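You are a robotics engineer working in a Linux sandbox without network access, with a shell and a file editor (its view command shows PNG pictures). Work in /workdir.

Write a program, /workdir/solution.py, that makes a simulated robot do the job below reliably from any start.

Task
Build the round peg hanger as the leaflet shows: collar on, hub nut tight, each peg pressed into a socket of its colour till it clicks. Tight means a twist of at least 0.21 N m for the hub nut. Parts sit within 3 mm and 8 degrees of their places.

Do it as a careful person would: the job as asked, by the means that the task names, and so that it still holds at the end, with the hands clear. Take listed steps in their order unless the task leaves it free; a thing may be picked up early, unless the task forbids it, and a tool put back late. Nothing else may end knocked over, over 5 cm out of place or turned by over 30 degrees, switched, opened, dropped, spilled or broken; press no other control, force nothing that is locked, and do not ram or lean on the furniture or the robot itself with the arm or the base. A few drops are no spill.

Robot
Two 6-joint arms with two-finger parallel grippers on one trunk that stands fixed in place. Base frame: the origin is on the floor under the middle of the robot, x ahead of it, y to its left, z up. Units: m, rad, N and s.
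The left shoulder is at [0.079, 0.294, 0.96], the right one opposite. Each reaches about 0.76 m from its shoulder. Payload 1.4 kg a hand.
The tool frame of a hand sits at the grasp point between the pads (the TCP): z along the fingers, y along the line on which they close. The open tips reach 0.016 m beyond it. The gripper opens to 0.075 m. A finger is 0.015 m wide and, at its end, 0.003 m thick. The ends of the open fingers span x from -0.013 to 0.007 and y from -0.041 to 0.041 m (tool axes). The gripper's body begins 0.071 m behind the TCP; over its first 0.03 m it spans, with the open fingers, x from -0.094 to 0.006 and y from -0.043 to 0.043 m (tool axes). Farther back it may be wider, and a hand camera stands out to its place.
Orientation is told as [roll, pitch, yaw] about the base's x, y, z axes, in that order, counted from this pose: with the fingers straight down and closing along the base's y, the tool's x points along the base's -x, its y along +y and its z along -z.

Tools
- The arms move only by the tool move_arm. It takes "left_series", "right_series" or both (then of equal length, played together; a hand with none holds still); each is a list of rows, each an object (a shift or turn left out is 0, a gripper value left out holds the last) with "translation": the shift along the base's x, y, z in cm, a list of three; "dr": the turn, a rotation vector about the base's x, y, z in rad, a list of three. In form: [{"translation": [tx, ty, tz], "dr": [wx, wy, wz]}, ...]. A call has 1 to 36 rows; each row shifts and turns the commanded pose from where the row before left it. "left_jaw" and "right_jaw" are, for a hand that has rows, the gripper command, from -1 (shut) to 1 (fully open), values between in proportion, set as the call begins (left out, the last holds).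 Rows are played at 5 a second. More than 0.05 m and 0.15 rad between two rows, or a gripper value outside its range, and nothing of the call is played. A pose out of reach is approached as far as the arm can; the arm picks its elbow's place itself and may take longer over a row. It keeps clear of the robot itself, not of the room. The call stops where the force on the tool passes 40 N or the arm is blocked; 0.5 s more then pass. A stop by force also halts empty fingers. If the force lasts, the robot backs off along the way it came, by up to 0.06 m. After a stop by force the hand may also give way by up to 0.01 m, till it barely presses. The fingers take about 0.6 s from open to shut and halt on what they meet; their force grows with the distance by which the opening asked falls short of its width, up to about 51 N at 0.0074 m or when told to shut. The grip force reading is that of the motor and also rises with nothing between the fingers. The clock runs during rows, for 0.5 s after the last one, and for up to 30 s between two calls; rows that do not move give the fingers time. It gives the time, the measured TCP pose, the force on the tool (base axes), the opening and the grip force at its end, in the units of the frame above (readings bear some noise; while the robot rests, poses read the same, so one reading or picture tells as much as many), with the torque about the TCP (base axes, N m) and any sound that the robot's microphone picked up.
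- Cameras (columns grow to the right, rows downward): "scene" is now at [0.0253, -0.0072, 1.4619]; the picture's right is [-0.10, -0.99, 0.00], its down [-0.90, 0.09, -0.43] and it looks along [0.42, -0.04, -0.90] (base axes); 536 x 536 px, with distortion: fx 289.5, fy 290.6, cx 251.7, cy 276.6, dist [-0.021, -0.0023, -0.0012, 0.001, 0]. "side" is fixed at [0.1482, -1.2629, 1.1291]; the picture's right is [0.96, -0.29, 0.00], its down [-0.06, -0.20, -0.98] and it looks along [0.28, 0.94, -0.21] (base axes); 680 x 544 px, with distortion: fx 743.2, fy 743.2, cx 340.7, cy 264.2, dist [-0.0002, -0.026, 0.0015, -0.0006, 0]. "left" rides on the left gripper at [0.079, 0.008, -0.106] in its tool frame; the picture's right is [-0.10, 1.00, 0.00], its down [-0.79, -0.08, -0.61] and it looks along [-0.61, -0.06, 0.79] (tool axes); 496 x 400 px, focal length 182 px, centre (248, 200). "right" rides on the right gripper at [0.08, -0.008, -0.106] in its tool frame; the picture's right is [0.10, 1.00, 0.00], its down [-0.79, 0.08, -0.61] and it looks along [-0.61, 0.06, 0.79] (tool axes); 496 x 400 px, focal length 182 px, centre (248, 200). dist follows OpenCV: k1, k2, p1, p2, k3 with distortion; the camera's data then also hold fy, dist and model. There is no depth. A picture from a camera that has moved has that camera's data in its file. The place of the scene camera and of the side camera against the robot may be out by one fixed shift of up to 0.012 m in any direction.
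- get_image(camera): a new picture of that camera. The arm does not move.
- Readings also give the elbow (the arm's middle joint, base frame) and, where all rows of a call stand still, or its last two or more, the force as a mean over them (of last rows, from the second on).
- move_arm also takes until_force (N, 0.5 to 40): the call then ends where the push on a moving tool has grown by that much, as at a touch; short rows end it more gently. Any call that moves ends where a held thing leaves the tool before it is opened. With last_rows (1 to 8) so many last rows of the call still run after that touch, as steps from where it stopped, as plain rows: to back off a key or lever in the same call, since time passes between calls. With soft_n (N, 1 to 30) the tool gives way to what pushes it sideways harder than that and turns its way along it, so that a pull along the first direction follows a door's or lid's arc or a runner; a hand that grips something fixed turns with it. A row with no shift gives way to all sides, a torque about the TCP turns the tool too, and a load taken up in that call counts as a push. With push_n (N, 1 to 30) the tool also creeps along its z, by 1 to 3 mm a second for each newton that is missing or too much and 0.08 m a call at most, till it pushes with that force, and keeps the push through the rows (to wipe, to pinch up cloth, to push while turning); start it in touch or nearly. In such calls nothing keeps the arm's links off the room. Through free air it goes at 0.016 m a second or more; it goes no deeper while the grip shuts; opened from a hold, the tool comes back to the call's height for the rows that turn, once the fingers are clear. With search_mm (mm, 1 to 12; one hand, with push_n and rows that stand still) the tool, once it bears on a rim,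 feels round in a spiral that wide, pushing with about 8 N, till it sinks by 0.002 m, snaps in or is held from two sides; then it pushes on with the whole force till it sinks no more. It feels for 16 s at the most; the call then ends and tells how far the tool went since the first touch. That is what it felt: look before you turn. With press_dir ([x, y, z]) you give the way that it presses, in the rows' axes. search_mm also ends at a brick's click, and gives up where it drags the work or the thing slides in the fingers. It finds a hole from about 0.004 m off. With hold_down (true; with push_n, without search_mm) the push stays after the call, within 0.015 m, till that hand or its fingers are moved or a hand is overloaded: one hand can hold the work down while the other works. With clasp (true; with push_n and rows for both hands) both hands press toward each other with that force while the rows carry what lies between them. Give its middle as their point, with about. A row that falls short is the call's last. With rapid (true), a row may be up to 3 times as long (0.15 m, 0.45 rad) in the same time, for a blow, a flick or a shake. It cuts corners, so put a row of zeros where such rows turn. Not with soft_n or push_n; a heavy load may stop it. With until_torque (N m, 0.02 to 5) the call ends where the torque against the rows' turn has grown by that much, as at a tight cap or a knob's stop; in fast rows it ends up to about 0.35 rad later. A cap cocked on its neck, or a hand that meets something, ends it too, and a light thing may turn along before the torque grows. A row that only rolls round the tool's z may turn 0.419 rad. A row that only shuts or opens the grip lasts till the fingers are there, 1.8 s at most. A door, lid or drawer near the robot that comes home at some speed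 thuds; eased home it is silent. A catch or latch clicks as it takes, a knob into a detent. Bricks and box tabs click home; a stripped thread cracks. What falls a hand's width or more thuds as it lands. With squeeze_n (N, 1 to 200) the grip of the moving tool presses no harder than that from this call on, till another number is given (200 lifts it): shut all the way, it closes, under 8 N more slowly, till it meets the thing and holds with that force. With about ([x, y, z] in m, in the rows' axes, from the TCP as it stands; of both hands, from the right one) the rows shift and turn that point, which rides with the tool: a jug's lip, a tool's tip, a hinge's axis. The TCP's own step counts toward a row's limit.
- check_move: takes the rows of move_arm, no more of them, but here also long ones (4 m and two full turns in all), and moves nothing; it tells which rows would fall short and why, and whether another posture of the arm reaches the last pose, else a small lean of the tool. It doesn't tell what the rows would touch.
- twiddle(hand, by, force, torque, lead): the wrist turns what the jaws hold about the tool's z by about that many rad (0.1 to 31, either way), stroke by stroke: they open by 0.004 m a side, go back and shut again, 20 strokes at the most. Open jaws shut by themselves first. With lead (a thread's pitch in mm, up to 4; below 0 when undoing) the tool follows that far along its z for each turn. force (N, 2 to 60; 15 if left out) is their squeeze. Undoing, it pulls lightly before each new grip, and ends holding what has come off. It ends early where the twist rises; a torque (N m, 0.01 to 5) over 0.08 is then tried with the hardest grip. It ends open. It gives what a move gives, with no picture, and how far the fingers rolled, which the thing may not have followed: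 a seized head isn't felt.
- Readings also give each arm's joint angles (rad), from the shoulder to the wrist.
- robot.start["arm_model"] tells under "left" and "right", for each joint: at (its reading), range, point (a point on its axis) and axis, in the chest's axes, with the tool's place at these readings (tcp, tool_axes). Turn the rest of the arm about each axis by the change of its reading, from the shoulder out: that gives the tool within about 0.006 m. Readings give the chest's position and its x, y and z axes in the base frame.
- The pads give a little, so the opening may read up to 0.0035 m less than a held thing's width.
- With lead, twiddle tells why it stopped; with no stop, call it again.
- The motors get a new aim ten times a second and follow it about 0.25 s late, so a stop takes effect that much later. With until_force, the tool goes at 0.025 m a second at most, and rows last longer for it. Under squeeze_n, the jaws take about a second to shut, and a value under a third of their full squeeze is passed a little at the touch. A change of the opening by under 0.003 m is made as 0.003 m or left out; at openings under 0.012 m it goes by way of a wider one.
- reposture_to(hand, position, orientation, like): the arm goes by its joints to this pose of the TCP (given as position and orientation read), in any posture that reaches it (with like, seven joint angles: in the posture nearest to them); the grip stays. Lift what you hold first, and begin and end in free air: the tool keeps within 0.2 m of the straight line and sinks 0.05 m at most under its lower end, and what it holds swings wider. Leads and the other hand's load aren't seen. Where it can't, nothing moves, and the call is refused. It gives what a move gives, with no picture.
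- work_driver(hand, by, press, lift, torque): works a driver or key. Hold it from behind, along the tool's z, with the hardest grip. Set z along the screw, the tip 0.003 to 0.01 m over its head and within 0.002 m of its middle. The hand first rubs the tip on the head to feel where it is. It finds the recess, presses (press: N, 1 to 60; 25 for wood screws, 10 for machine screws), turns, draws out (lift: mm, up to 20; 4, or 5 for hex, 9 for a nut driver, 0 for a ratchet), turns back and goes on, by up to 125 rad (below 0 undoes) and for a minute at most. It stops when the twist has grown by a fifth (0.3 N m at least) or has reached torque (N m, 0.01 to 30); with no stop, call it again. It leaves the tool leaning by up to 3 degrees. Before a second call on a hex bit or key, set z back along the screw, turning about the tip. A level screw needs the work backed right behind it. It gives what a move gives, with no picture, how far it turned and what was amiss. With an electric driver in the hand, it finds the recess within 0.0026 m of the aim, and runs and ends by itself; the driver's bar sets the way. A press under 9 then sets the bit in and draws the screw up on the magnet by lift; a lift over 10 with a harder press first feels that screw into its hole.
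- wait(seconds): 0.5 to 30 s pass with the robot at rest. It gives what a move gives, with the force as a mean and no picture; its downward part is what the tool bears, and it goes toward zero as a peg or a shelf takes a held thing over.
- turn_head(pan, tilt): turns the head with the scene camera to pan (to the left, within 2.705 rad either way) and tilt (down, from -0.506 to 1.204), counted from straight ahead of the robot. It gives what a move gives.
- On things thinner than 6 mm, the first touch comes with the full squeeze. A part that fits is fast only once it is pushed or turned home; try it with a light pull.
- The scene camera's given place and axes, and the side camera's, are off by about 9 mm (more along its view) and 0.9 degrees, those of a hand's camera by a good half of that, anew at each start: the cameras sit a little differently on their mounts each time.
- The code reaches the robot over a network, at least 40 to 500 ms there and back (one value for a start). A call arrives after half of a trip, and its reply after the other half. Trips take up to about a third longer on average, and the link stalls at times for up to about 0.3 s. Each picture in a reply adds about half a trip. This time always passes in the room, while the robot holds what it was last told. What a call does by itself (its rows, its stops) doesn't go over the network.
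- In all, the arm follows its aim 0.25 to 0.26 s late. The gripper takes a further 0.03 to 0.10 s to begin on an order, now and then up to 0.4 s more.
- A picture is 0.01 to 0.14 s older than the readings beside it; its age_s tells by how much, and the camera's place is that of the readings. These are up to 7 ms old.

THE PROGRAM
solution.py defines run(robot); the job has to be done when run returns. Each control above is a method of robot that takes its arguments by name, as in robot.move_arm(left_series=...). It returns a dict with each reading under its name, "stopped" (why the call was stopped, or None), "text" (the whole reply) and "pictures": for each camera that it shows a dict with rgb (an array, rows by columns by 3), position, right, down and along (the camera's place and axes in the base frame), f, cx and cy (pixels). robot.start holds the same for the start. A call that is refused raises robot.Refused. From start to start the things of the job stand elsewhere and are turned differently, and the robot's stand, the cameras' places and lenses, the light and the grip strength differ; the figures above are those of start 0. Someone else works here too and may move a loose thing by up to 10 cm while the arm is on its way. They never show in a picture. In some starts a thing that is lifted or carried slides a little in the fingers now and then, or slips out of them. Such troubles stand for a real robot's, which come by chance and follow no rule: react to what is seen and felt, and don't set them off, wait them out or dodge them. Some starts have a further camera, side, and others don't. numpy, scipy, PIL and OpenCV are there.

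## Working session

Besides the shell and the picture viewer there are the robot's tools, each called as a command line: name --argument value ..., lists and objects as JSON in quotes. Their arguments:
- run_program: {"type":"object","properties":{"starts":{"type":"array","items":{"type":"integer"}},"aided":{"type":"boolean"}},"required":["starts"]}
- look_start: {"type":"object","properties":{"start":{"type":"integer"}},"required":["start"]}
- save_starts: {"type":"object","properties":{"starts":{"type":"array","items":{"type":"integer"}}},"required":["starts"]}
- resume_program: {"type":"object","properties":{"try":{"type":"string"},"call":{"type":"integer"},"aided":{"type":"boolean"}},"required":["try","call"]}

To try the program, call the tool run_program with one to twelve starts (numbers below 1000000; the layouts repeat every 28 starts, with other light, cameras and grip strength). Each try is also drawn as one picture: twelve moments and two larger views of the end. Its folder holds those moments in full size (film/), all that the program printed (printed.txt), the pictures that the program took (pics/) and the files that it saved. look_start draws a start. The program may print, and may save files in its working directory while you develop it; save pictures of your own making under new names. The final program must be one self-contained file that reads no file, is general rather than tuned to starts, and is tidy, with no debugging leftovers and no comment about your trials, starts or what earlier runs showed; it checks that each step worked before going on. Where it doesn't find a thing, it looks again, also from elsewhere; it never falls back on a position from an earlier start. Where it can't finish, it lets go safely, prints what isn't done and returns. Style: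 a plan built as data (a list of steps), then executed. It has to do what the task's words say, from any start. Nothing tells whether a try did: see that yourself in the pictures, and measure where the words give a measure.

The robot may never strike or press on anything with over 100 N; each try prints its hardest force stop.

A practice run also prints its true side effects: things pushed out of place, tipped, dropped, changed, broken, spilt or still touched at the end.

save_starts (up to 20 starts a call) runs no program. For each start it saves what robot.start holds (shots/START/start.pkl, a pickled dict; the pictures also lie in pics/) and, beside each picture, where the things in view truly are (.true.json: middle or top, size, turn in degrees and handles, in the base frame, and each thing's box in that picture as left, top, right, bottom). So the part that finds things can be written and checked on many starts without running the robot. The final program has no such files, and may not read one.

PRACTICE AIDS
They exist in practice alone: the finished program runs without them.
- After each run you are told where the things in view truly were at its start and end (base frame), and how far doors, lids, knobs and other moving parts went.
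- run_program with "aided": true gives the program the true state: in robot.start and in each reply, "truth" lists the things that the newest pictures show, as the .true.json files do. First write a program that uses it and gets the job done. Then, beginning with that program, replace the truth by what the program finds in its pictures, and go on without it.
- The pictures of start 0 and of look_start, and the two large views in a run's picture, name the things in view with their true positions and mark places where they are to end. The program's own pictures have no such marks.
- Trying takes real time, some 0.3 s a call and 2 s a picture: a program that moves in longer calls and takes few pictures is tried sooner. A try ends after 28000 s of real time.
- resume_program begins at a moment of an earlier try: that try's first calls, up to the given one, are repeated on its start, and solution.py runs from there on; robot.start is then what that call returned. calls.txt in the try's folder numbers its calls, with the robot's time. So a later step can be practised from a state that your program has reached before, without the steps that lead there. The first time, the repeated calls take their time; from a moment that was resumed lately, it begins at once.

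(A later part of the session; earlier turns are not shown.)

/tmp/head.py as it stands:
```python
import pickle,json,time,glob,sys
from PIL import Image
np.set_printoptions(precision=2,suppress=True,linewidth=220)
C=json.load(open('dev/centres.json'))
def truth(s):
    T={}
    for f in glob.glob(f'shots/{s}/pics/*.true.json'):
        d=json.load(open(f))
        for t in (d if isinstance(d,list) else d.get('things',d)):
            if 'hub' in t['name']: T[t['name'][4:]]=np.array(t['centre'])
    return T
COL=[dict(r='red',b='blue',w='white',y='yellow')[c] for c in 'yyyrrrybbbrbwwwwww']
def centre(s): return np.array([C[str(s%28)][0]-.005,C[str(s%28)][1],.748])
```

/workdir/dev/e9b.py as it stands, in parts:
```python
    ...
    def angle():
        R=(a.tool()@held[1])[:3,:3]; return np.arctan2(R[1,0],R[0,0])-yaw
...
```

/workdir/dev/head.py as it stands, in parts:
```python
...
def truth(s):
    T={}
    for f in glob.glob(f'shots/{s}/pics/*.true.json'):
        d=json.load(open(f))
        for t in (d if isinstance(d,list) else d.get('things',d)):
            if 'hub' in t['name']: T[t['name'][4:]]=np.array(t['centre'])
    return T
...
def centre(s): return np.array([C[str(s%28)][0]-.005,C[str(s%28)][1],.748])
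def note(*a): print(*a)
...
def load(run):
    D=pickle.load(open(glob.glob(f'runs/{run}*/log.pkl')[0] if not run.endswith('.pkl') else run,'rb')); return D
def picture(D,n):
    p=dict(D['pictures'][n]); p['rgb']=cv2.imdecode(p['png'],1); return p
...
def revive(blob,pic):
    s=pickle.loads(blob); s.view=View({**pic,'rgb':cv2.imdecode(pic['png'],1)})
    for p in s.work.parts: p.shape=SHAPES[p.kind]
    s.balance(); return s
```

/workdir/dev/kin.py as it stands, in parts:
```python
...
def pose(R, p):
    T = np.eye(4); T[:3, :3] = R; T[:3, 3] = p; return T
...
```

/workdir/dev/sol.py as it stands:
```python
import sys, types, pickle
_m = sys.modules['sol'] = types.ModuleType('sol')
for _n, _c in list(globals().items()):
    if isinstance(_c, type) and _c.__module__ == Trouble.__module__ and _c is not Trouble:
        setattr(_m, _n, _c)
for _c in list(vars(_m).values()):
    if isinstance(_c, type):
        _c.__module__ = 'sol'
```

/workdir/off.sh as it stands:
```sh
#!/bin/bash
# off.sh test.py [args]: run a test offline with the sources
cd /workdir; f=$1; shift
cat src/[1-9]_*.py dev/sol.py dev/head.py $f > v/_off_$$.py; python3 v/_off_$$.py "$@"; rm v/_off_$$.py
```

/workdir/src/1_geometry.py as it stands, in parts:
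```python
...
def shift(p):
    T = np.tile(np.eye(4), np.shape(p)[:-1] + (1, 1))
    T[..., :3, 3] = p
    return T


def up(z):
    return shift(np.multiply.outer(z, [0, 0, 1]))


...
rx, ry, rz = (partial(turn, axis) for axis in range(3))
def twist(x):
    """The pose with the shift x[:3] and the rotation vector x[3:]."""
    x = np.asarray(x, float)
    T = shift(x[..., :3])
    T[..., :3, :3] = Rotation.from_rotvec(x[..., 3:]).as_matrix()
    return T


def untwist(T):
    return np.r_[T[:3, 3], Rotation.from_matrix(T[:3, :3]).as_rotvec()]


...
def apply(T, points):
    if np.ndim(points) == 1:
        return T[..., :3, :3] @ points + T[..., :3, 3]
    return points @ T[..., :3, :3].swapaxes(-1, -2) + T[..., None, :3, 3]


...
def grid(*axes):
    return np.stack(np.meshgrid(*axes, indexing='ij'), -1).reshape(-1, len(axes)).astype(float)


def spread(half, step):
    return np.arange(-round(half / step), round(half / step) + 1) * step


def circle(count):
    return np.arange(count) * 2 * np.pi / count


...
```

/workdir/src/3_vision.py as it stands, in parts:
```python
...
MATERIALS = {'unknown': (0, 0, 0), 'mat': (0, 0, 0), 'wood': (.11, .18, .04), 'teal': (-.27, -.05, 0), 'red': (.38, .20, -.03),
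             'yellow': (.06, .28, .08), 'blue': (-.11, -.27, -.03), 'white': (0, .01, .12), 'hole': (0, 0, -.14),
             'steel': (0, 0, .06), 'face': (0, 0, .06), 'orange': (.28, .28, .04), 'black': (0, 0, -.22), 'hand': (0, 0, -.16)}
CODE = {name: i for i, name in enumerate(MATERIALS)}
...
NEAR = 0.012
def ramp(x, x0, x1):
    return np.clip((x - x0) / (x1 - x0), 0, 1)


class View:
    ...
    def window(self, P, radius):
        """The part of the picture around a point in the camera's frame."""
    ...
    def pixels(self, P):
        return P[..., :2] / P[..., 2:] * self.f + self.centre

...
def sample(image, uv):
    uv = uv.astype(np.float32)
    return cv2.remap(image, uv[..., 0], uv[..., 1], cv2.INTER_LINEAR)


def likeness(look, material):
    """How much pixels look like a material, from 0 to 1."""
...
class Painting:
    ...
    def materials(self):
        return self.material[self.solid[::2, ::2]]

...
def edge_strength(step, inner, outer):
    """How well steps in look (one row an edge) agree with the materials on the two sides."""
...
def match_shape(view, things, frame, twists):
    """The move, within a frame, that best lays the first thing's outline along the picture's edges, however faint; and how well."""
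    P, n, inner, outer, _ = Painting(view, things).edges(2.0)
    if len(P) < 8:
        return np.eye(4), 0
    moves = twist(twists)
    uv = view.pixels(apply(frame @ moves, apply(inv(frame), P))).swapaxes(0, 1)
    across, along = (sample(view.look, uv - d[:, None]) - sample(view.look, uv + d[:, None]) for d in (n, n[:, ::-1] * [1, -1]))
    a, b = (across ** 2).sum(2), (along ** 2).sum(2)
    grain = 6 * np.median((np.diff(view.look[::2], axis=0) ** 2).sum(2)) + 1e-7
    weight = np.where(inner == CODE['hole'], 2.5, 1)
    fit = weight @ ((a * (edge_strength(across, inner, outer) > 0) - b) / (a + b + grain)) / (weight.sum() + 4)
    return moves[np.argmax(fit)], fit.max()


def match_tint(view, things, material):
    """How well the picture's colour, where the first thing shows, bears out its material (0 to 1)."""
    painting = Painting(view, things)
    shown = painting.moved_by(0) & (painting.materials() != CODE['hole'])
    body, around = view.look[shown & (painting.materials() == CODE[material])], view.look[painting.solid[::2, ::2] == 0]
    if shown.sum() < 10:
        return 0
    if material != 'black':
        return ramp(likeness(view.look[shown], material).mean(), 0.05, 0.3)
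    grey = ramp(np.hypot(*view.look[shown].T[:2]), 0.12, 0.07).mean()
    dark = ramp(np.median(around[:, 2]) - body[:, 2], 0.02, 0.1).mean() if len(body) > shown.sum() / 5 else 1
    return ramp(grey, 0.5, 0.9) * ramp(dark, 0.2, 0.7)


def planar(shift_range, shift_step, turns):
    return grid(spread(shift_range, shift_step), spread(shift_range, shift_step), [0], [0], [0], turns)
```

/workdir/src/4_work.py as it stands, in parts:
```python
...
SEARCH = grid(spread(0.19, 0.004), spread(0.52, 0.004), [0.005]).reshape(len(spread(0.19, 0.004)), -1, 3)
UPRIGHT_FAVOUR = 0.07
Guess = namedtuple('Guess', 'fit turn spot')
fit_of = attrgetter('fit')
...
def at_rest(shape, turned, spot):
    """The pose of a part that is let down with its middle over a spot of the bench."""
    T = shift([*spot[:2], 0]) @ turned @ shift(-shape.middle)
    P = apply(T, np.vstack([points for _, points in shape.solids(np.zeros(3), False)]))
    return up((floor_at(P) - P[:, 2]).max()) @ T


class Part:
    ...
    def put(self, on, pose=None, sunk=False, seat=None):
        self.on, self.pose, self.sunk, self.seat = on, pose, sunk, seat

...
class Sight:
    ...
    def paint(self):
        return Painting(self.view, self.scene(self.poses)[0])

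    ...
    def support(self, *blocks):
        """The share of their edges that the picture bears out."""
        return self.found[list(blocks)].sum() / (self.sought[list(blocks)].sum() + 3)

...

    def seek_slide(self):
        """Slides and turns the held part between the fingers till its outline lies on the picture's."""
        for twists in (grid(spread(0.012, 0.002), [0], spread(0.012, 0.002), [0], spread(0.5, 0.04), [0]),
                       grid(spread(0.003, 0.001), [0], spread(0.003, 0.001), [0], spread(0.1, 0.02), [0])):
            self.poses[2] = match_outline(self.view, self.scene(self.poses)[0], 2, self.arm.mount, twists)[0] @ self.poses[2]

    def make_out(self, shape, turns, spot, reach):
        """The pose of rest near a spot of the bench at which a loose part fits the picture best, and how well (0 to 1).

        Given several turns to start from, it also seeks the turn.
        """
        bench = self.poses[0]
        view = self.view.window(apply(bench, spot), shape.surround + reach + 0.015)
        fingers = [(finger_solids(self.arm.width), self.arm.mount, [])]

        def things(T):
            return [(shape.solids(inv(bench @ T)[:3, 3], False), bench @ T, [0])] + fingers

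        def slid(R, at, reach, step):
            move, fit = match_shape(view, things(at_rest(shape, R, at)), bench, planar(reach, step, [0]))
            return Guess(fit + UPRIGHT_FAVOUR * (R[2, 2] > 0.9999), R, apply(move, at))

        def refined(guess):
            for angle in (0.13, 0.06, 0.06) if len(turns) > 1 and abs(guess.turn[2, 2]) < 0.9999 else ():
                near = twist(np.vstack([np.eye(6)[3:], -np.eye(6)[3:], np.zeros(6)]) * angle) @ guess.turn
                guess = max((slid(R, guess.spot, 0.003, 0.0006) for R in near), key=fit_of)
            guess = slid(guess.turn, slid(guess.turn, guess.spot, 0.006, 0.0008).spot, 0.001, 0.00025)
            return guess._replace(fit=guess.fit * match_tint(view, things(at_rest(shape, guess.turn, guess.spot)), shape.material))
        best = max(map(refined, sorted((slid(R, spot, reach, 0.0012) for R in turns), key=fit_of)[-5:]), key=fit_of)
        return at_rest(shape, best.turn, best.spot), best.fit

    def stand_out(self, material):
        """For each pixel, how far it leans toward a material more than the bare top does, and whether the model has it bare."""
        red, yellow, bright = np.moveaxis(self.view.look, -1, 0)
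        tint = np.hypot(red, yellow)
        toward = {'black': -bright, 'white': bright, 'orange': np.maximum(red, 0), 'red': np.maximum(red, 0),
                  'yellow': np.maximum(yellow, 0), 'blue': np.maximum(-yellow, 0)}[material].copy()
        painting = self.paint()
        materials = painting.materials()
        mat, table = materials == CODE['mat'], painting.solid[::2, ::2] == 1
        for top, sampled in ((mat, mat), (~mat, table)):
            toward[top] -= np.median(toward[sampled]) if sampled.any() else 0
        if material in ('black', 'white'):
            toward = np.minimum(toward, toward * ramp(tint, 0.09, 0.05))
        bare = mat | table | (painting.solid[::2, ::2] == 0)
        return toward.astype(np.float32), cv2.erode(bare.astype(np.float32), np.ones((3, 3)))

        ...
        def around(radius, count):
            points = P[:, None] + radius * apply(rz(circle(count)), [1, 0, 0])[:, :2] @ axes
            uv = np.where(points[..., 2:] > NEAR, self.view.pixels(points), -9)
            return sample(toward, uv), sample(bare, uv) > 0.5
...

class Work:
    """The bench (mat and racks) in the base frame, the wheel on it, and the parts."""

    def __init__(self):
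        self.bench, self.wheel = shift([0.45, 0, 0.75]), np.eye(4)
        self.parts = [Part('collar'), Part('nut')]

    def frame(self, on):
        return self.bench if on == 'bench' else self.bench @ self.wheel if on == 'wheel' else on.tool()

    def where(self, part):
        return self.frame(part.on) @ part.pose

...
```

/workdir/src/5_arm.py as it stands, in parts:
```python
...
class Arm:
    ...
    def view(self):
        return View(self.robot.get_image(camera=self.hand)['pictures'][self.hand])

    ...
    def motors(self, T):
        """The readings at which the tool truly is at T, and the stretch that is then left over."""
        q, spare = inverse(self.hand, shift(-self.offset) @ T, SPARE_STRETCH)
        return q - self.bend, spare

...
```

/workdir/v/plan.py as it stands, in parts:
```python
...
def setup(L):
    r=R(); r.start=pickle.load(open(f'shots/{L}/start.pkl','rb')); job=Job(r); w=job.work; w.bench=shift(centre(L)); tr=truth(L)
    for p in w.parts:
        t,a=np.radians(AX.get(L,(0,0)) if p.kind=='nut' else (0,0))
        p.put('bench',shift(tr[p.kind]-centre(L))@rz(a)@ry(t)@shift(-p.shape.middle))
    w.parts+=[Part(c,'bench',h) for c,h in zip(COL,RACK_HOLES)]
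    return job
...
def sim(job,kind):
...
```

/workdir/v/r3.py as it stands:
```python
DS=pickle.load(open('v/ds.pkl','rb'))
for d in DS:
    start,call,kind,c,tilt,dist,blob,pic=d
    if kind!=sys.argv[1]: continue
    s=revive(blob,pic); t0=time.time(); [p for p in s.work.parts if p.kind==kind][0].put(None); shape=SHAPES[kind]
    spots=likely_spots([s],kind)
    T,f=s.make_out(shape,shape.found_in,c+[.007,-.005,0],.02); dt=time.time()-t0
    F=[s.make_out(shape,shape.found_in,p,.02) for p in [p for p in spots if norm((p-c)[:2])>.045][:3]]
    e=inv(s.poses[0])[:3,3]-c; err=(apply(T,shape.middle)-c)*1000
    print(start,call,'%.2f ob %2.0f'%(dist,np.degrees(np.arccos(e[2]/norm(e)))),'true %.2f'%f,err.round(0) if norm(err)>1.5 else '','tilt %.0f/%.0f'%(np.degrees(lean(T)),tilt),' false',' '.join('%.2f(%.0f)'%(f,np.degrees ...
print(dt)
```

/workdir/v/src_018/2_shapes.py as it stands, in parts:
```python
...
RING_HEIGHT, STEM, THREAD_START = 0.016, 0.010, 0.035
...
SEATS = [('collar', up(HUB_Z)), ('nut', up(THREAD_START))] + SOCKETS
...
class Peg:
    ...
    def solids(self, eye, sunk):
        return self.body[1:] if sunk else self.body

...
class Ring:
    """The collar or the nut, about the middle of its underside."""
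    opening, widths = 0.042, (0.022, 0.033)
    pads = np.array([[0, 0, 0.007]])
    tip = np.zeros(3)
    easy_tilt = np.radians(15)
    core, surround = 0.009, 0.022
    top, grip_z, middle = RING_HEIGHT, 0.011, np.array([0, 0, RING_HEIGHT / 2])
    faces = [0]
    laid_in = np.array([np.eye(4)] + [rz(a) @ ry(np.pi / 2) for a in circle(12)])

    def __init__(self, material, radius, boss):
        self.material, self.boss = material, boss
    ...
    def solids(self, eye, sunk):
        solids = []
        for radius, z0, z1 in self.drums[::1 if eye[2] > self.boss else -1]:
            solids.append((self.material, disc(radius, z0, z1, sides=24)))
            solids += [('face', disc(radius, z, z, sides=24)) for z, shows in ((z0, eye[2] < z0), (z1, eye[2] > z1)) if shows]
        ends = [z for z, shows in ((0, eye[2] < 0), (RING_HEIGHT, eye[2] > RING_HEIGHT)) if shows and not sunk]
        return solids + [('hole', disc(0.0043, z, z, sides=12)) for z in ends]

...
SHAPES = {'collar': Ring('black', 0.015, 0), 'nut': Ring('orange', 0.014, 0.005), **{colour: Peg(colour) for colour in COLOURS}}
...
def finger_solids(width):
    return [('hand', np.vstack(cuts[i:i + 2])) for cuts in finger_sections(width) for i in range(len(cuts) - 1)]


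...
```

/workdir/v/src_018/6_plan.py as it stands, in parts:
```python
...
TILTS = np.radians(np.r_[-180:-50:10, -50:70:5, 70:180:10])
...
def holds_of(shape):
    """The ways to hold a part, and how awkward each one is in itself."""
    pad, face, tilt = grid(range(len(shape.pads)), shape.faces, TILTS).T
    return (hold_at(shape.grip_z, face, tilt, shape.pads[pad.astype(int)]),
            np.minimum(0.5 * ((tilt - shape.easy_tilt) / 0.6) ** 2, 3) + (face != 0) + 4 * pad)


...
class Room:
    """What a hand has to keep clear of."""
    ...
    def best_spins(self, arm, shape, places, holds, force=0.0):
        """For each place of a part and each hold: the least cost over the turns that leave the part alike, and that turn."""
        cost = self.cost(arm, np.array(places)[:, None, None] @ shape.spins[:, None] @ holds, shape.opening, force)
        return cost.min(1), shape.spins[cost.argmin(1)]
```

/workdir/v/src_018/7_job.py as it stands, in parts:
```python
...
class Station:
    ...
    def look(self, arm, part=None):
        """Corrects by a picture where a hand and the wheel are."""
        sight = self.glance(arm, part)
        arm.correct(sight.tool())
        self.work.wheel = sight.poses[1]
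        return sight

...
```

View /workdir/v/a.png

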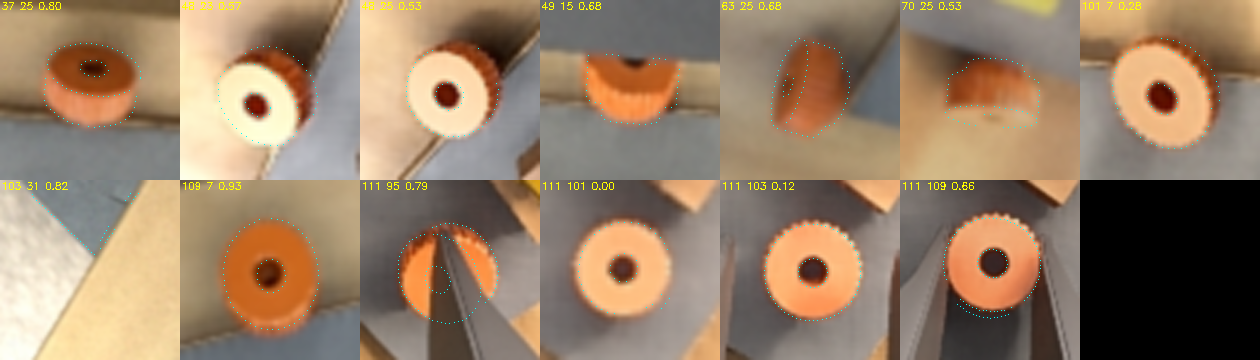

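```bash
cd /workdir && python3 - <<'E'
p='src/3_vision.py'; s=open(p).read()
s=s.replace('''    fit = weight @ ((a * (edge_strength(across, inner, outer) > 0) - b) / (a + b + grain)) / (weight.sum() + 4)
''','''    enough = max(weight.sum(), 0.035 * view.f / P[:, 2].mean()) + 4
    fit = weight @ ((a * (edge_strength(across, inner, outer) > 0) - b) / (a + b + grain)) / enough
''')
s=s.replace('''    if material != 'black':
        return ramp(likeness(view.look[shown], material).mean(), 0.05, 0.3)
    grey = ramp(np.hypot(*view.look[shown].T[:2]), 0.12, 0.07).mean()
    dark = ramp(np.median(around[:, 2]) - body[:, 2], 0.02, 0.1).mean() if len(body) > shown.sum() / 5 else 1
    return ramp(grey, 0.5, 0.9) * ramp(dark, 0.2, 0.7)
''','''    tint = view.look[shown][:, :2] @ [1, 1j]
    if material not in ('black', 'white'):
        off = np.abs(np.angle(tint / complex(*MATERIALS[material][:2])))
        return ramp((ramp(np.abs(tint), 0.03, 0.06) * ramp(off, 0.8, 0.45)).mean(), 0.15, 0.5)
    contrast = (body[:, 2] - np.median(around[:, 2])) * np.sign(MATERIALS[material][2])
    shade = ramp(contrast, 0, 0.07).mean() if len(body) > shown.sum() / 5 else 1
    return ramp(ramp(np.abs(tint), 0.12, 0.07).mean(), 0.5, 0.9) * ramp(shade, 0.2, 0.6)
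''')
open(p,'w').write(s)
E
(timeout 550 ./off.sh v/r3.py collar > v/o1.txt 2>&1 &  timeout 550 ./off.sh v/r3.py nut > v/o2.txt 2>&1; wait); cat v/o1.txt v/o2.txt | awk '$7<0.7 || /false 0/'; grep -h " press " runs/019_*/notes.txt | awk '{print $4, ($5=="snap")}' | sort | uniq -c; grep -h -E "TROUBLE|reply.*(force|block)" runs/01[89]_*/notes.txt | cut -c1-150 | awk '{$1="";$2="";print}' | sort | uniq -c
```

```text
31 18 0.25 ob 47 true 0.82  tilt 0/0  false 0.34(0)
31 20 0.21 ob 57 true 0.69  tilt 0/0  false 
33 17 0.24 ob 38 true 0.84  tilt 0/-1  false 0.32(31)
37 18 0.25 ob 48 true 0.88  tilt 0/-1  false 0.42(60)
48 9 0.27 ob 19 true 0.85  tilt 0/-1  false 0.51(56)
48 20 0.20 ob 38 true 0.84 [ 1.  2. -0.] tilt 0/-1  false 0.30(50) 0.30(55)
49 17 0.24 ob 27 true 0.89  tilt 0/-1  false 0.39(36)
49 19 0.20 ob 36 true 0.95  tilt 0/-1  false 0.38(0)
63 18 0.23 ob 36 true 0.89 [ 1.  2. -0.] tilt 0/-1  false 0.37(90)
69 18 0.16 ob 23 true 0.87  tilt 0/0  false 0.53(97)
102 26 0.15 ob 36 true 0.86  tilt 0/0  false 0.40(87)
102 30 0.13 ob 45 true 0.83  tilt 0/0  false 0.45(90)
103 31 0.24 ob 23 true 0.77  tilt 0/0  false 0.62(97)
111 30 0.13 ob 15 true 0.96  tilt 0/0  false 0.34(63)
0.6568684577941895
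31 23 0.24 ob 37 true 0.79  tilt 49/48  false 0.31(0)
31 25 0.19 ob 46 true 0.81  tilt 45/48  false 0.33(87)
49 15 0.26 ob  8 true 0.68 [3. 0. 5.] tilt 93/-1  false 
63 23 0.25 ob 48 true 0.66  tilt 89/-1  false 
63 25 0.21 ob 47 true 0.68  tilt 87/-1  false 
70 25 0.21 ob 31 true 0.53 [-1.  2.  3.] tilt 46/-1  false 
57 70 0.16 ob 28 true 0.97  tilt 0/0  false 0.36(149)
102 16 0.23 ob 23 true 0.95  tilt 0/0  false 0.33(152)
102 18 0.14 ob 49 true 0.93  tilt 0/0  false 0.34(152)
111 95 0.17 ob 26 true 0.82 [-1.  0.  6.] tilt 152/0  false 0.49(87)
0.8494482040405273
      5 3 0
     23   TROUBLE no hand can bring the collar part to its seat
      6   TROUBLE no way in
      5   TROUBLE the collar part is no longer where it was
      6   TROUBLE the left camera does not make out the work
      2   TROUBLE the nut part is no longer where it was
      4   TROUBLE the red part does not go in
     23   TROUBLE the right camera does not make out the work
```

```bash
cd /workdir && cat > v/f1.py <<'E'
for d in sorted(glob.glob('runs/019_start*')):
    D=load(d+'/log.pkl'); M={m['call']:m for m in D['moves']}; out=[]
    for l in D['lines']:
        w=l.split()
        if w[2]=='press' and w[3]!='3':
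            m=M.get(int(w[0])-1); out.append('%s%s:%.0f'%(w[3],'S' if 'snap' in l else '',norm(m['force'])))
    print(d[-3:],' '.join(out)); del D
E
./off.sh v/f1.py
```

```text
100 
101 
102 
103 
106 
108 
109 
111 
```

```bash
cd /workdir && grep -h -E " press " runs/018_*/notes.txt | awk '$4>5' | cut -c1-110 | sed 's/  */ /g' | head -50; for f in runs/01[89]_*/notes.txt; do echo $f $(grep -c "not make out" $f); done
```

```text
251 368 press 12.0 snap [1.2, 0.7, 17.7] [ 1.7 0.6 -1.3]
285 404 press 12.0 [-1.4, 2.7, 14.6] [ 3.4 1.5 -0.8]
287 406 press 18.0 snap [-3.4, 2.6, 19.2] [4.2 0. 5.3]
318 435 press 12.0 [-0.2, -0.2, 13.3] [-0.6 -0.3 -0. ]
320 436 press 18.0 snap [0.8, 0.1, 15.3] [1.7 1.1 2.7]
355 473 press 12.0 snap [1.2, -0.8, 16.6] [ 1.8 -3.9 0.2]
380 499 press 12.0 snap [-1.9, -1.7, 16.5] [ 0.7 1. -1.8]
411 532 press 12.0 snap [-0.8, -0.9, 14.0] [ 0.6 -1.5 0.6]
496 630 press 12.0 snap [1.4, 1.3, 16.9] [ 3.1 -0.9 -1.9]
529 664 press 12.0 snap [0.4, -1.9, 17.8] [ 1.4 2. -0. ]
564 701 press 12.0 [-3.8, 3.2, 17.1] [ 1. 1.7 -5.6]
573 708 press 12.0 [-2.6, -0.2, 17.8] [-1.4 3.6 -7.2]
589 719 press 12.0 [2.5, -1.2, 17.7] [-1.5 3.2 -6.7]
601 728 press 12.0 [-0.5, -0.3, 14.3] [ 1.6 2.1 -0.8]
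603 729 press 18.0 snap [0.5, -1.4, 12.5] [2.3 0.2 3.3]
635 760 press 12.0 [-2.4, 3.7, 14.1] [-4.9 3.8 -5.4]
646 767 press 12.0 [2.7, -3.2, 16.9] [-3.4 3. -5.8]
659 776 press 12.0 snap [-0.1, 0.2, 12.8] [-0.2 1.4 3.3]
692 814 press 12.0 snap [1.1, 0.2, 16.4] [-0.1 1.7 0.6]
721 843 press 12.0 [-0.2, 0.3, 21.4] [ 2.7 -1.9 -8.3]
734 852 press 12.0 snap [-0.5, 0.7, 14.5] [ 0.3 -0.5 1.7]
768 884 press 12.0 [-2.9, -3.8, 19.8] [ 2.6 -1.2 -11.6]
786 898 press 12.0 [1.4, 0.0, 22.0] [ -0.8 -1.8 -14.1]
804 911 press 12.0 snap [0.3, 0.4, 20.0] [ 2.5 -0.4 -4.4]
836 942 press 12.0 [-0.4, 0.8, 21.5] [ 1.5 -0.5 -4.4]
838 944 press 18.0 [1.0, 1.2, 25.4] [ 4.8 2.2 -1.7]
840 945 press 24.0 [-3.0, -2.0, 27.2] [ 4.4 1.2 -1.3]
190 305 press 12.0 [1.7, 0.8, 11.5] [2.9 0.6 2.6]
192 307 press 18.0 [0.6, -1.5, 14.3] [ 4.8 -2.3 5.3]
194 309 press 24.0 [5.4, 2.3, 14.7] [ 8.9 -1.2 8.4]
196 311 press 30.0 [4.7, 1.2, 16.9] [10.6 -1.8 9.7]
216 333 press 12.0 snap [-1.5, 1.1, 14.7] [ 1.1 -0.3 2.3]
243 358 press 12.0 [1.0, 0.9, 12.4] [1.2 0.6 1.9]
245 359 press 18.0 [-3.4, -1.6, 15.0] [ 2.4 -1.3 3.6]
247 361 press 24.0 [0.5, 0.5, 16.5] [2.7 1.2 4.3]
249 362 press 30.0 snap [0.3, -0.1, 20.0] [ 5. -0.4 8.3]
282 395 press 24.0 snap [-1.9, 1.6, 24.3] [ 7.4 -3.2 13.5]
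314 425 press 18.0 [-1.1, 1.3, 21.9] [ 6.9 -0.8 -4.4]
324 432 press 18.0 snap [1.3, -2.1, 21.4] [ 8.1 -2. 4.4]
352 463 press 12.0 snap [0.8, -0.5, 15.7] [ 2.8 -1.4 0.6]
376 487 press 12.0 [1.2, -0.5, 12.8] [ 4.5 -2.4 1.3]
378 489 press 18.0 snap [0.8, -0.2, 17.9] [ 5.3 -2. 7.6]
410 519 press 12.0 [-0.9, 0.0, 19.2] [-2.4 -1.1 -6.1]
426 529 press 12.0 snap [1.0, -0.3, 13.6] [ 2.3 -1.9 2.2]
459 562 press 12.0 [-3.0, 3.1, 17.9] [ 5.2 1.7 -4.1]
466 567 press 12.0 [0.0, -0.2, 16.5] [ 4.5 -0.6 -3.9]
478 575 press 12.0 [-1.6, 1.7, 17.9] [ 5.2 -0.8 -3. ]
480 577 press 18.0 [-1.9, 1.4, 21.2] [ 5.7 -2.7 -1.1]
482 578 press 24.0 [-3.1, 1.9, 28.8] [14.1 -4.9 11.2]
495 592 press 12.0 [-2.5, 2.4, 16.8] [ 3.6 1.1 -4. ]
runs/018_start57/notes.txt 10
runs/018_start69/notes.txt 2
runs/019_start100/notes.txt 0
runs/019_start101/notes.txt 0
runs/019_start102/notes.txt 6
runs/019_start103/notes.txt 5
runs/019_start106/notes.txt 6
runs/019_start108/notes.txt 0
runs/019_start109/notes.txt 0
runs/019_start111/notes.txt 0
```

```bash
cd /workdir && for s in 102 103 106; do echo == $s; grep -B7 -m1 "not make out" runs/019_start$s/notes.txt | cut -c1-170| sed 's/  */ /g'; done; echo; grep -E "find|way|TROUBLE" runs/019_start101/notes.txt | head -8 | sed 's/  */ /g'; cat v/plan.py
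```

```text
== 102
123 160 off down [-0.5 2.7 -0.1] lean [-0.2 -0. ]
125 165 look 0 [ 133 1090] [ 186 1237] jump [-0.6 -4.8 -2.8] wheel [ -1.2 -2.9 -48.9]
125 165 off round [-0.6 0.2 -8.4] lean [-0.3 -0.2]
125 165 trial nut [-3.1 0.7] tilt 5
128 168 look 0 [ 28 1094] [ 163 1244] jump [ 1.8 -0.2 -8.8] wheel [ -3.9 -3.1 -128.6]
128 168 look 1 [ 28 1084] [ 163 1239] jump [ 1.8 -0.2 -8.8] wheel [ -3.9 -3.1 -128.4]
128 168 look 2 [ 28 1084] [ 163 1239] jump [ 1.8 -0.2 -8.8] wheel [ -3.9 -3.1 -128.4]
128 168 TROUBLE the right camera does not make out the work
== 103
141 225 off down [-0.1 -0.6 -1.5] lean [ 0.2 -0. ]
143 229 look 0 [ 139 1099] [ 143 1275] jump [ 0.5 0.3 -0.5] wheel [-2.8 1.7 -9.1]
143 229 off star [-0.4 0.2 -8.9] lean [ 0.1 -0. ]
143 229 trial nut [0.7 1. ] tilt 5
146 233 look 0 [ 19 1057] [ 148 1266] jump [ -2.3 -0.6 -11.8] wheel [ -4.1 1.6 -101.5]
146 233 look 1 [ 19 1067] [ 146 1275] jump [ -2.9 -0.6 -11.8] wheel [ -4.7 1.6 -97.6]
146 233 look 2 [ 19 1051] [ 147 1253] jump [ -2.7 1.2 -11.8] wheel [ -4.5 3.4 -97.3]
146 233 TROUBLE the right camera does not make out the work
== 106
110 167 look 0 [ 58 1036] [ 143 1210] jump [ 4.1 0.1 -5.2] wheel [ 11.3 -0.6 -10.5]
110 167 look 1 [ 58 1037] [ 141 1197] jump [ 4.1 0.1 -5.2] wheel [ 11.3 -0.6 -10.9]
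110 167 off down [ -0.7 1.6 -10.7] lean [ 0.5 -0. ]
110 167 trial nut [-1.4 0.2] tilt 4
113 172 look 0 [ 42 1053] [ 125 1211] jump [ 6.3 2.7 -9.6] wheel [15. -0.6 -3.7]
113 172 look 1 [ 42 1044] [ 125 1209] jump [ 6.3 2.7 -9.6] wheel [15. -0.6 -3.8]
113 172 look 2 [ 42 1051] [ 125 1206] jump [ 6.3 2.7 -9.6] wheel [15. -0.6 -4. ]
113 172 TROUBLE the right camera does not make out the work

 0 0 == finding the work
 13 18 find collar [124. 244.] fit 0.14 [108. 262.4 14.4] axis [-38.3 92.4 0.7]
 13 18 find collar [140. 192.] fit 0.33 [141.3 193. 8.1] axis [-2.8 -5.3 99.8]
 13 18 TROUBLE no hand can bring the collar part to its seat
 15 21 TROUBLE no hand can bring the collar part to its seat
 17 23 TROUBLE no hand can bring the collar part to its seat
 19 25 TROUBLE no hand can bring the collar part to its seat
 21 27 TROUBLE no hand can bring the collar part to its seat
class R: pass
AX={3:(48,-88),14:(48,-88),21:(48,180),20:(28,-88),25:(28,-88),7:(90,-90),9:(90,178)}
def setup(L):
    r=R(); r.start=pickle.load(open(f'shots/{L}/start.pkl','rb')); job=Job(r); w=job.work; w.bench=shift(centre(L)); tr=truth(L)
    for p in w.parts:
        t,a=np.radians(AX.get(L,(0,0)) if p.kind=='nut' else (0,0))
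        p.put('bench',shift(tr[p.kind]-centre(L))@rz(a)@ry(t)@shift(-p.shape.middle))
    w.parts+=[Part(c,'bench',h) for c,h in zip(COL,RACK_HOLES)]
    return job
def note(*a): pass
def sim(job,kind):
    out=''
    for _ in range(3):
        try: way=job.choose(kind)
        except Trouble as t: return out+kind[0].upper()+'XXX '
        job.active=way.arm; way.part.put(*way.place); t=np.degrees(np.arctan2(-way.hold[2,0],-way.hold[2,2]))
        out+='%s%s%.0f%s:%.0f%s'%(kind[0],way.arm.hand[0].upper(),-t,'f' if abs(way.hold[0,1])>.5 else '',way.cost,' ' if way.place.seat is not None else '>')
        if way.place.seat is not None: return out
    return out+'LOOP '
```

```bash
cd /workdir && cat v/plan.py > v/p2.py && cat >> v/p2.py <<'E'
print((truth(17)['collar']-centre(17))*1000, centre(17))
for L in range(28): print(L, ((truth(L)['collar']-centre(L))[:2]*1000).round(), ((truth(L)['nut']-centre(L))*1000).round(), end=' | ' if L%2==0 else '\n')
for dx,dy in ((0,0),(3,0),(-3,0),(0,3),(0,-3)):
    job=setup(17); p=job.work.parts[0]; p.pose=shift([dx/1e3,dy/1e3,0])@p.pose; print(dx,dy,sim(job,'collar'))
D=load('019_start101'); s=pickle.loads([b for c,n,b in D['sights'] if c==13][-1]); print(untwist(s.work.bench)*1000, s.arm.offset*1000, s.arm.bend*1000)
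E
./off.sh v/p2.py
```

```text
[142. 192.   8.] [ 0.49 -0.1   0.75]
0 [-81. 170.] [  55. -377.    8.] | 1 [-77. 173.] [  93. -167.    8.]
2 [-120.  222.] [ -23. -164.    8.] | 3 [147. 184.] [  32. -387.    4.]
4 [-112.  168.] [-120. -286.    8.] | 5 [-119.  222.] [  10. -426.    0.]
6 [-112.  168.] [-125. -213.    8.] | 7 [-112.  168.] [ 136. -396.    6.]
8 [-112.  168.] [-138. -366.    8.] | 9 [ 84. 171.] [-170. -296.    6.]
10 [-118.  216.] [-137. -367.    8.] | 11 [ 13. 168.] [-129. -205.    8.]
12 [-123.  198.] [ -68. -179.    8.] | 13 [-129.  198.] [-136. -356.    8.]
14 [-125.  175.] [ -52. -389.    4.] | 15 [-112.  179.] [-136. -307.    8.]
16 [-37. 182.] [ -69. -170.    8.] | 17 [142. 192.] [-146. -291.    8.]
18 [ 12. 171.] [ -44. -178.    8.] | 19 [-54. 177.] [ -63. -172.    8.]
20 [-112.  168.] [   0. -391.    3.] | 21 [-112.  168.] [-159. -203.    4.]
22 [-112.  168.] [-134. -228.    8.] | 23 [  4. 179.] [ -78. -372.    8.]
24 [147. 206.] [-126. -376.    8.] | 25 [-112.  168.] [-161. -177.    3.]
26 [-112.  168.] [  73. -173.    8.] | 27 [-112.  168.] [-125. -317.    8.]
0 0 cL-35:3 
3 0 cL-40:3 
-3 0 cL-40:3 
0 3 cL-35:3 
0 -3 cL-35:3 
[493.14 -93.   734.68   0.     0.     3.96] [ -9.33   3.48 -11.86] [  0.     0.     0.   -38.23  35.55 -14.84]
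```

```bash
cd /workdir && cat v/plan.py > v/p2.py && cat >> v/p2.py <<'E'
D=load('019_start101'); s=pickle.loads([b for c,n,b in D['sights'] if c==13][-1])
job=setup(17); job.work.bench=s.work.bench; a=job.arms[0]; a.offset,a.bend=s.arm.offset,s.arm.bend
for p in s.work.parts: p.shape=SHAPES[p.kind]
col=job.work.parts[0]; shape=col.shape
holds,awk=holds_of(shape)
for name,off,bend,bench in (('err',a.offset,a.bend,s.work.bench),('ideal',np.zeros(3),np.zeros(6),shift(centre(17)))):
    a.offset,a.bend,job.work.bench=off,bend,bench
    room=Room(job.work,col)
    c1,_=room.best_spins(a,shape,[job.work.where(col)],holds); c2,_=room.best_spins(a,shape,[job.work.frame('wheel')@SEATS[0][1]],holds)
    print(name); print(np.degrees(TILTS).round()[20:-10]); print(c1[0][20:-10]); print(c2[0][20:-10])
    T=job.work.where(col)@shape.spins[:24,None]@holds[20:-10]; print('spare',(a.motors(up(.03)@T)[1].max(0)*1000).round())
E
./off.sh v/p2.py
```

```text
err
[-15. -10.  -5.   0.   5.  10.  15.  20.  25.  30.  35.  40.  45.  50.  55.  60.  65.  70.]
[ inf  inf  inf  inf  inf  inf  inf  inf  inf  inf 1.78 1.53 1.88  inf  inf  inf  inf  inf]
[ inf  inf  inf  inf  inf  inf  inf  inf  inf 1.51 1.12 1.2  1.28 1.34  inf  inf  inf  inf]
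spare [ 18.  -3. -24. -46. -68. -90. -69. -47. -25.  -4.  17.  38.  57.  75.  92. 106. 119. 129.]
ideal
[-15. -10.  -5.   0.   5.  10.  15.  20.  25.  30.  35.  40.  45.  50.  55.  60.  65.  70.]
[ inf  inf  inf  inf  inf  inf  inf  inf  inf 2.35 1.51 1.52 1.88  inf  inf  inf  inf  inf]
[ inf  inf  inf  inf  inf  inf  inf  inf 2.76 1.33 1.12 1.2  1.28 1.34  inf  inf  inf  inf]
spare [ 27.   6. -15. -37. -59. -80. -59. -38. -16.   6.  27.  47.  66.  85. 101. 116. 128. 138.]
```

```bash
cd /workdir && cat v/plan.py > v/p2.py && cat >> v/p2.py <<'E'
D=load('019_start101'); s=pickle.loads([b for c,n,b in D['sights'] if c==13][-1])
job=setup(17); job.work=s.work; a=job.arms[0]; a.offset,a.bend=s.arm.offset,s.arm.bend
for p in s.work.parts: p.shape=SHAPES[p.kind]
col=job.work.parts[0]; shape=col.shape
holds,awk=holds_of(shape)
for R in (np.eye(4),twist([0,0,0,.053,-.028,0])):
    col.put('bench',shift([.1413,.193,.0081])@R@shift(-shape.middle))
    room=Room(job.work,col)
    c1,_=room.best_spins(a,shape,[job.work.where(col)],holds); c2,_=room.best_spins(a,shape,[job.work.frame('wheel')@SEATS[0][1]],holds)
    print(c1[0][27:-13]); print(c2[0][27:-13]); print(sim(job,'collar'))
E
./off.sh v/p2.py
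```

```text
[ inf  inf  inf 1.68 1.4  1.94  inf  inf]
[ inf  inf 1.52 1.12 1.2  1.28 1.34  inf]
cL-40:3 
[inf inf inf inf inf inf inf inf]
[ inf  inf 1.52 1.12 1.2  1.28 1.34  inf]
CXXX 
```

```bash
cd /workdir && python3 - <<'E'
p='src/2_shapes.py'; s=open(p).read()
s=s.replace("    pads = np.array([[0, 0, 0.007]])\n","    pads = np.array([[0, 0, 0.007], [0, 0, 0.010]])\n")
open(p,'w').write(s)

p='src/4_work.py'; s=open(p).read()
a=s.index('    def seek_slide('); b=s.index('    def make_out(')
s=s[:a]+'''    def alone(self, shape, T, sunk=False):
        """The things to paint for one part at T (camera frame), behind the fingers."""
        return [(shape.solids(inv(T)[:3, 3], sunk), T, [0]), (finger_solids(self.arm.width), self.arm.mount, [])]

    def in_hand(self, part):
        """A held part's pose in the hand: as it was, unless the picture clearly shows that it has slid."""
        mount = self.arm.mount
        view = self.view.window(apply(mount @ part.pose, part.shape.middle), part.shape.surround + 0.03)

        def slid(pose, reach, step):
            steps = grid(spread(reach, step), spread(0.0005, 0.0005), spread(reach, step), [0], [0], [0])
            move, fit = match_shape(view, self.alone(part.shape, mount @ pose), mount, steps)
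            return Guess(fit, move @ pose, None)
        best = max((slid(ry(a) @ part.pose, 0.012, 0.001) for a in spread(0.9, 0.05)), key=fit_of)
        best = max((slid(ry(a) @ best.turn, 0.003, 0.0005) for a in spread(0.045, 0.015)), key=fit_of)
        same = max((slid(ry(a) @ part.pose, 0.001, 0.0005) for a in spread(0.015, 0.015)), key=fit_of)
        note('in hand %.2f %.2f' % (same.fit, best.fit), untwist(best.turn @ inv(part.pose))[[0, 2, 4]] * 1000)  # DEV
        return best.turn if best.fit > same.fit + CLEAR_SLIDE else part.pose

    def height(self, part, lowest, highest):
        """How far over its pose on the wheel a part stands, and how well that fits the picture."""
        frame = self.poses[0] @ self.poses[1] @ part.pose
        view = self.view.window(apply(frame, part.shape.middle), part.shape.surround + 0.03)
        steps = grid(spread(0.0004, 0.0004), spread(0.0004, 0.0004), spread(0.001, 0.00025), [0], [0], [0])
        tries = [(z, *match_shape(view, self.alone(part.shape, frame @ up(z), True), frame, steps)) for z in np.arange(lowest, highest, 0.002)]
        z, move, fit = max(tries, key=lambda tried: tried[2])
        return z + move[2, 3], fit

'''+s[b:]
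s=s.replace('''        fingers = [(finger_solids(self.arm.width), self.arm.mount, [])]

        def things(T):
            return [(shape.solids(inv(bench @ T)[:3, 3], False), bench @ T, [0])] + fingers

        def slid(R, at, reach, step):
            move, fit = match_shape(view, things(at_rest(shape, R, at)), bench, planar(reach, step, [0]))
''','''
        def things(R, at):
            return self.alone(shape, bench @ at_rest(shape, R, at))

        def slid(R, at, reach, step):
            move, fit = match_shape(view, things(R, at), bench, planar(reach, step, [0]))
''').replace("things(at_rest(shape, guess.turn, guess.spot))","things(guess.turn, guess.spot)")
s=s.replace("UPRIGHT_FAVOUR = 0.07\n","UPRIGHT_FAVOUR, CLEAR_SLIDE = 0.07, 0.15\n")
a=s.index('    def stand_out('); b=s.index('class Work:')
s=s[:a]+'''    def bare_tops(self):
        """The pixels where the model has the bare mat, the bare table, and nothing at all."""
        painting = self.paint()
        return painting.materials() == CODE['mat'], painting.solid[::2, ::2] == 1, painting.solid[::2, ::2] == 0

    def contrast(self, shape):
        """For each place of the search grid, how much more it has a part's colour than all around it."""
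        red, yellow, bright = np.moveaxis(self.view.look, -1, 0)
        toward = {'black': -bright, 'white': bright, 'orange': np.maximum(red, 0), 'red': np.maximum(red, 0),
                  'yellow': np.maximum(yellow, 0), 'blue': np.maximum(-yellow, 0)}[shape.material].astype(np.float32)
        mat, table, _ = tops = self.bare_tops()
        for top, sampled in ((mat, mat), (~mat, table)):
            toward[top] -= np.median(toward[sampled]) if sampled.any() else 0
        if shape.material in ('black', 'white'):
            toward = np.minimum(toward, toward * ramp(np.hypot(red, yellow), 0.09, 0.05))
        bare = cv2.erode(sum(tops).astype(np.float32), np.ones((3, 3)))
        P = apply(self.poses[0], SEARCH.reshape(-1, 3))
        across = np.cross(P, [0, 1, 0])
        axes = np.stack([across, np.cross(P, across)], 1)
        axes /= norm(axes, axis=2, keepdims=True)

        def around(radius, count):
            points = P[:, None] + radius * apply(rz(circle(count)), [1, 0, 0])[:, :2] @ axes
            uv = np.where(points[..., 2:] > NEAR, self.view.pixels(points), -9)
            return sample(toward, uv), sample(bare, uv) > 0.5
        (inner, bare_inner), (outer, bare_outer) = around(shape.core, 8), around(shape.surround, 12)
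        inside = (inner * bare_inner).sum(1) / np.maximum(bare_inner.sum(1), 1)
        outside = np.sort(np.where(bare_outer, outer, -9), 1)[:, -3:].mean(1)
        score = np.where((bare_inner.sum(1) > 2) & (bare_outer.sum(1) > 4), inside - outside, 0) * np.sqrt(bare_inner.mean(1))
        return cv2.GaussianBlur(score.reshape(SEARCH.shape[:2]), (0, 0), 0.7)

    def roundness(self):
        """For each place of the search grid, how well the picture shows the collar's top there: a rim around a dark, grey bore."""
        bare = cv2.erode(sum(self.bare_tops()).astype(np.float32), np.ones((3, 3)))
        P = apply(self.poses[0], cv2.resize(SEARCH, None, fx=4, fy=4) * [1, 1, 0] + [0, 0, RING_HEIGHT])
        uv = np.where(P[..., 2:] > NEAR, self.view.pixels(P), -9)
        bright = cv2.GaussianBlur(np.sqrt(self.view.rgb.mean(2)), (0, 0), 0.5)
        slope, way = (cv2.Sobel(image, -1, 1, 0) + 1j * cv2.Sobel(image, -1, 0, 1) for image in (bright, sample(bright, uv)))
        power = np.abs(slope) ** 2
        edge = sample(bare * power / (power + 6 * np.median(power) + 1e-6), uv)
        offsets = np.add.outer(1j * spread(18, 1), spread(18, 1))

        def along_circle(weight, radius, order):
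            band = np.exp(-0.5 * ((np.abs(offsets) - radius) / 0.6) ** 2)
            return np.maximum(0, sum(cv2.filter2D(weight * wave(order * np.angle(way)), -1, band * wave(order * np.angle(offsets)))
                                     for wave in (np.cos, np.sin))) / band.sum()
        grey = sample(ramp(norm(self.view.look[..., :2], axis=2), 0.12, 0.07), uv)
        score = np.sqrt(along_circle(edge, 15, 2) * along_circle(edge * grey, 4.3, 1))
        return cv2.dilate(score, np.ones((4, 4)))[2::4, 2::4]


def likely_spots(sights, kind):
    """Places on the bench where a part of this kind may lie, the likeliest first."""
    score = np.zeros(SEARCH.shape[:2])
    for sight in sights:
        score += sight.contrast(SHAPES[kind])
        if kind == 'collar':
            score += 0.5 * np.maximum(sight.roundness() - 0.35, 0)
    peaks = (score == cv2.dilate(score, np.ones((15, 15)))) & (score > 0.015)
    likely_spots.scores = np.sort(score[peaks])[::-1]  # DEV
    return SEARCH[peaks][np.argsort(-score[peaks])]


'''+s[b:]
open(p,'w').write(s)
E
cat > v/r5.py <<'E'
for d in sorted(glob.glob('runs/01[5689]_start*')):
    r=int(d.split('start')[1]); D=load(d+'/log.pkl'); last={}
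    for c,n,b in D['sights']:
        if n is not None and (n in last or len(last)<3): last[n]=b
    S=[revive(b,D['pictures'][n]) for n,b in last.items()]; del D
    for s in S: s.work=S[-1].work
    out=[]
    for kind in ('collar','nut'):
        c=truth(r%28)[kind]-centre(r)
        for ss in (S[:1],S):
            sp=likely_spots(ss,kind); ok=norm((sp-c)[:,:2],axis=1)<.02
            out.append('%s %.2f/%.2f'%(np.flatnonzero(ok)[:1],max(likely_spots.scores[ok],default=0),max(likely_spots.scores[~ok],default=0)))
    print(r,len(S),' | '.join(out))
E
./off.sh v/r5.py
cat > v/h1.py <<'E'
for d in sorted(glob.glob('runs/019_start*')):
    D=load(d+'/log.pkl'); last={n:b for c,n,b in D['sights'] if n is not None}; seen={}
    for n,b in last.items():
        s=pickle.loads(b); part=[p for p in s.work.parts if p.on is s.arm and s.arm is not None]
        if not part or s.support(0,1)<.55: continue
        k=(part[0].kind,tuple(part[0].pose[:3,3].round(5))); seen[k]=seen.get(k,0)+1
        if seen[k] not in (1,3): continue
        s=revive(b,D['pictures'][n]); part=[p for p in s.work.parts if p.on is s.arm][0]; t0=time.time()
        print(d[-3:],n,part.kind,end=' '); s.in_hand(part)
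    del D
print(time.time()-t0)
E
./off.sh v/h1.py
```

```text
31 3 [0] 0.35/0.04 | [0] 0.35/0.06 | [0] 0.07/0.02 | [0] 0.16/0.02
28 3 [0] 0.09/0.06 | [0] 0.71/0.06 | [0] 0.02/0.00 | [0] 0.06/0.02
33 3 [0] 0.11/0.04 | [0] 0.25/0.05 | [0] 0.07/0.02 | [0] 0.07/0.02
37 3 [0] 0.38/0.07 | [0] 0.77/0.05 | [0] 0.07/0.00 | [0] 0.15/0.00
48 3 [0] 0.25/0.05 | [0] 0.84/0.05 | [0] 0.11/0.02 | [0] 0.23/0.00
49 3 [0] 0.12/0.02 | [0] 0.50/0.06 | [0] 0.03/0.00 | [0] 0.14/0.00
63 3 [0] 0.30/0.03 | [0] 0.86/0.03 | [0] 0.12/0.00 | [0] 0.22/0.00
70 3 [0] 0.20/0.04 | [0] 0.67/0.04 | [0] 0.06/0.00 | [0] 0.12/0.00
57 3 [0] 0.25/0.06 | [0] 0.50/0.06 | [0] 0.08/0.02 | [0] 0.13/0.02
69 3 [0] 0.17/0.03 | [0] 0.40/0.04 | [0] 0.16/0.00 | [0] 0.46/0.00
100 3 [0] 0.26/0.04 | [0] 0.88/0.06 | [0] 0.08/0.02 | [0] 0.19/0.02
101 3 [0] 0.37/0.09 | [0] 0.78/0.09 | [0] 0.05/0.02 | [0] 0.23/0.02
102 3 [0] 0.31/0.05 | [0] 0.97/0.06 | [0] 0.09/0.02 | [0] 0.22/0.02
103 3 [0] 0.12/0.05 | [0] 0.73/0.04 | [0] 0.07/0.00 | [0] 0.33/0.00
106 3 [0] 0.23/0.04 | [0] 0.82/0.06 | [0] 0.10/0.00 | [0] 0.20/0.00
108 3 [0] 0.39/0.06 | [0] 0.39/0.07 | [0] 0.06/0.00 | [0] 0.23/0.02
109 3 [0] 0.23/0.03 | [0] 0.57/0.04 | [0] 0.12/0.02 | [0] 0.44/0.02
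111 3 [0] 0.04/0.03 | [0] 0.30/0.07 | [0] 0.13/0.02 | [0] 0.43/0.02
102 33 collar in hand 0.77 0.81 [-2.47  2.53 15.  ]
102 37 collar in hand 0.71 0.79 [-3.13  3.86 55.  ]
102 104 nut in hand 0.84 0.84 [-0.94  0.   70.  ]
102 108 nut in hand 0.84 0.84 [-1.   -0.04 55.  ]
103 41 collar in hand 0.73 0.75 [  0.94  -2.03 -70.  ]
103 45 collar in hand 0.75 0.76 [ -2.04   3.47 -15.  ]
103 133 nut in hand 0.77 0.77 [ -1.03   0.97 170.  ]
103 137 nut in hand 0.78 0.83 [ 3.65 -4.88 70.  ]
106 26 collar in hand 0.53 0.57 [  -1.5    3.5 -100. ]
106 30 collar in hand 0.68 0.69 [   6.    -6.5 -100. ]
106 97 nut in hand 0.72 0.81 [-1.44  1.06 80.  ]
106 101 nut in hand 0.68 0.78 [-2.85  2.62 80.  ]
111 33 collar in hand 0.76 0.80 [ -1.13   2.41 -95.  ]
111 37 collar in hand 0.82 0.82 [ 1.  -1.5 15. ]
111 113 nut in hand 0.84 0.85 [  -1.32    3.09 -205.  ]
111 117 nut in hand 0.84 0.86 [   5.62   -6.38 -280.  ]
111 177 white in hand 0.60 0.61 [-4.5  4.  50. ]
111 181 white in hand 0.69 0.69 [-6.92  7.07 65.  ]
1.0298924446105957
```

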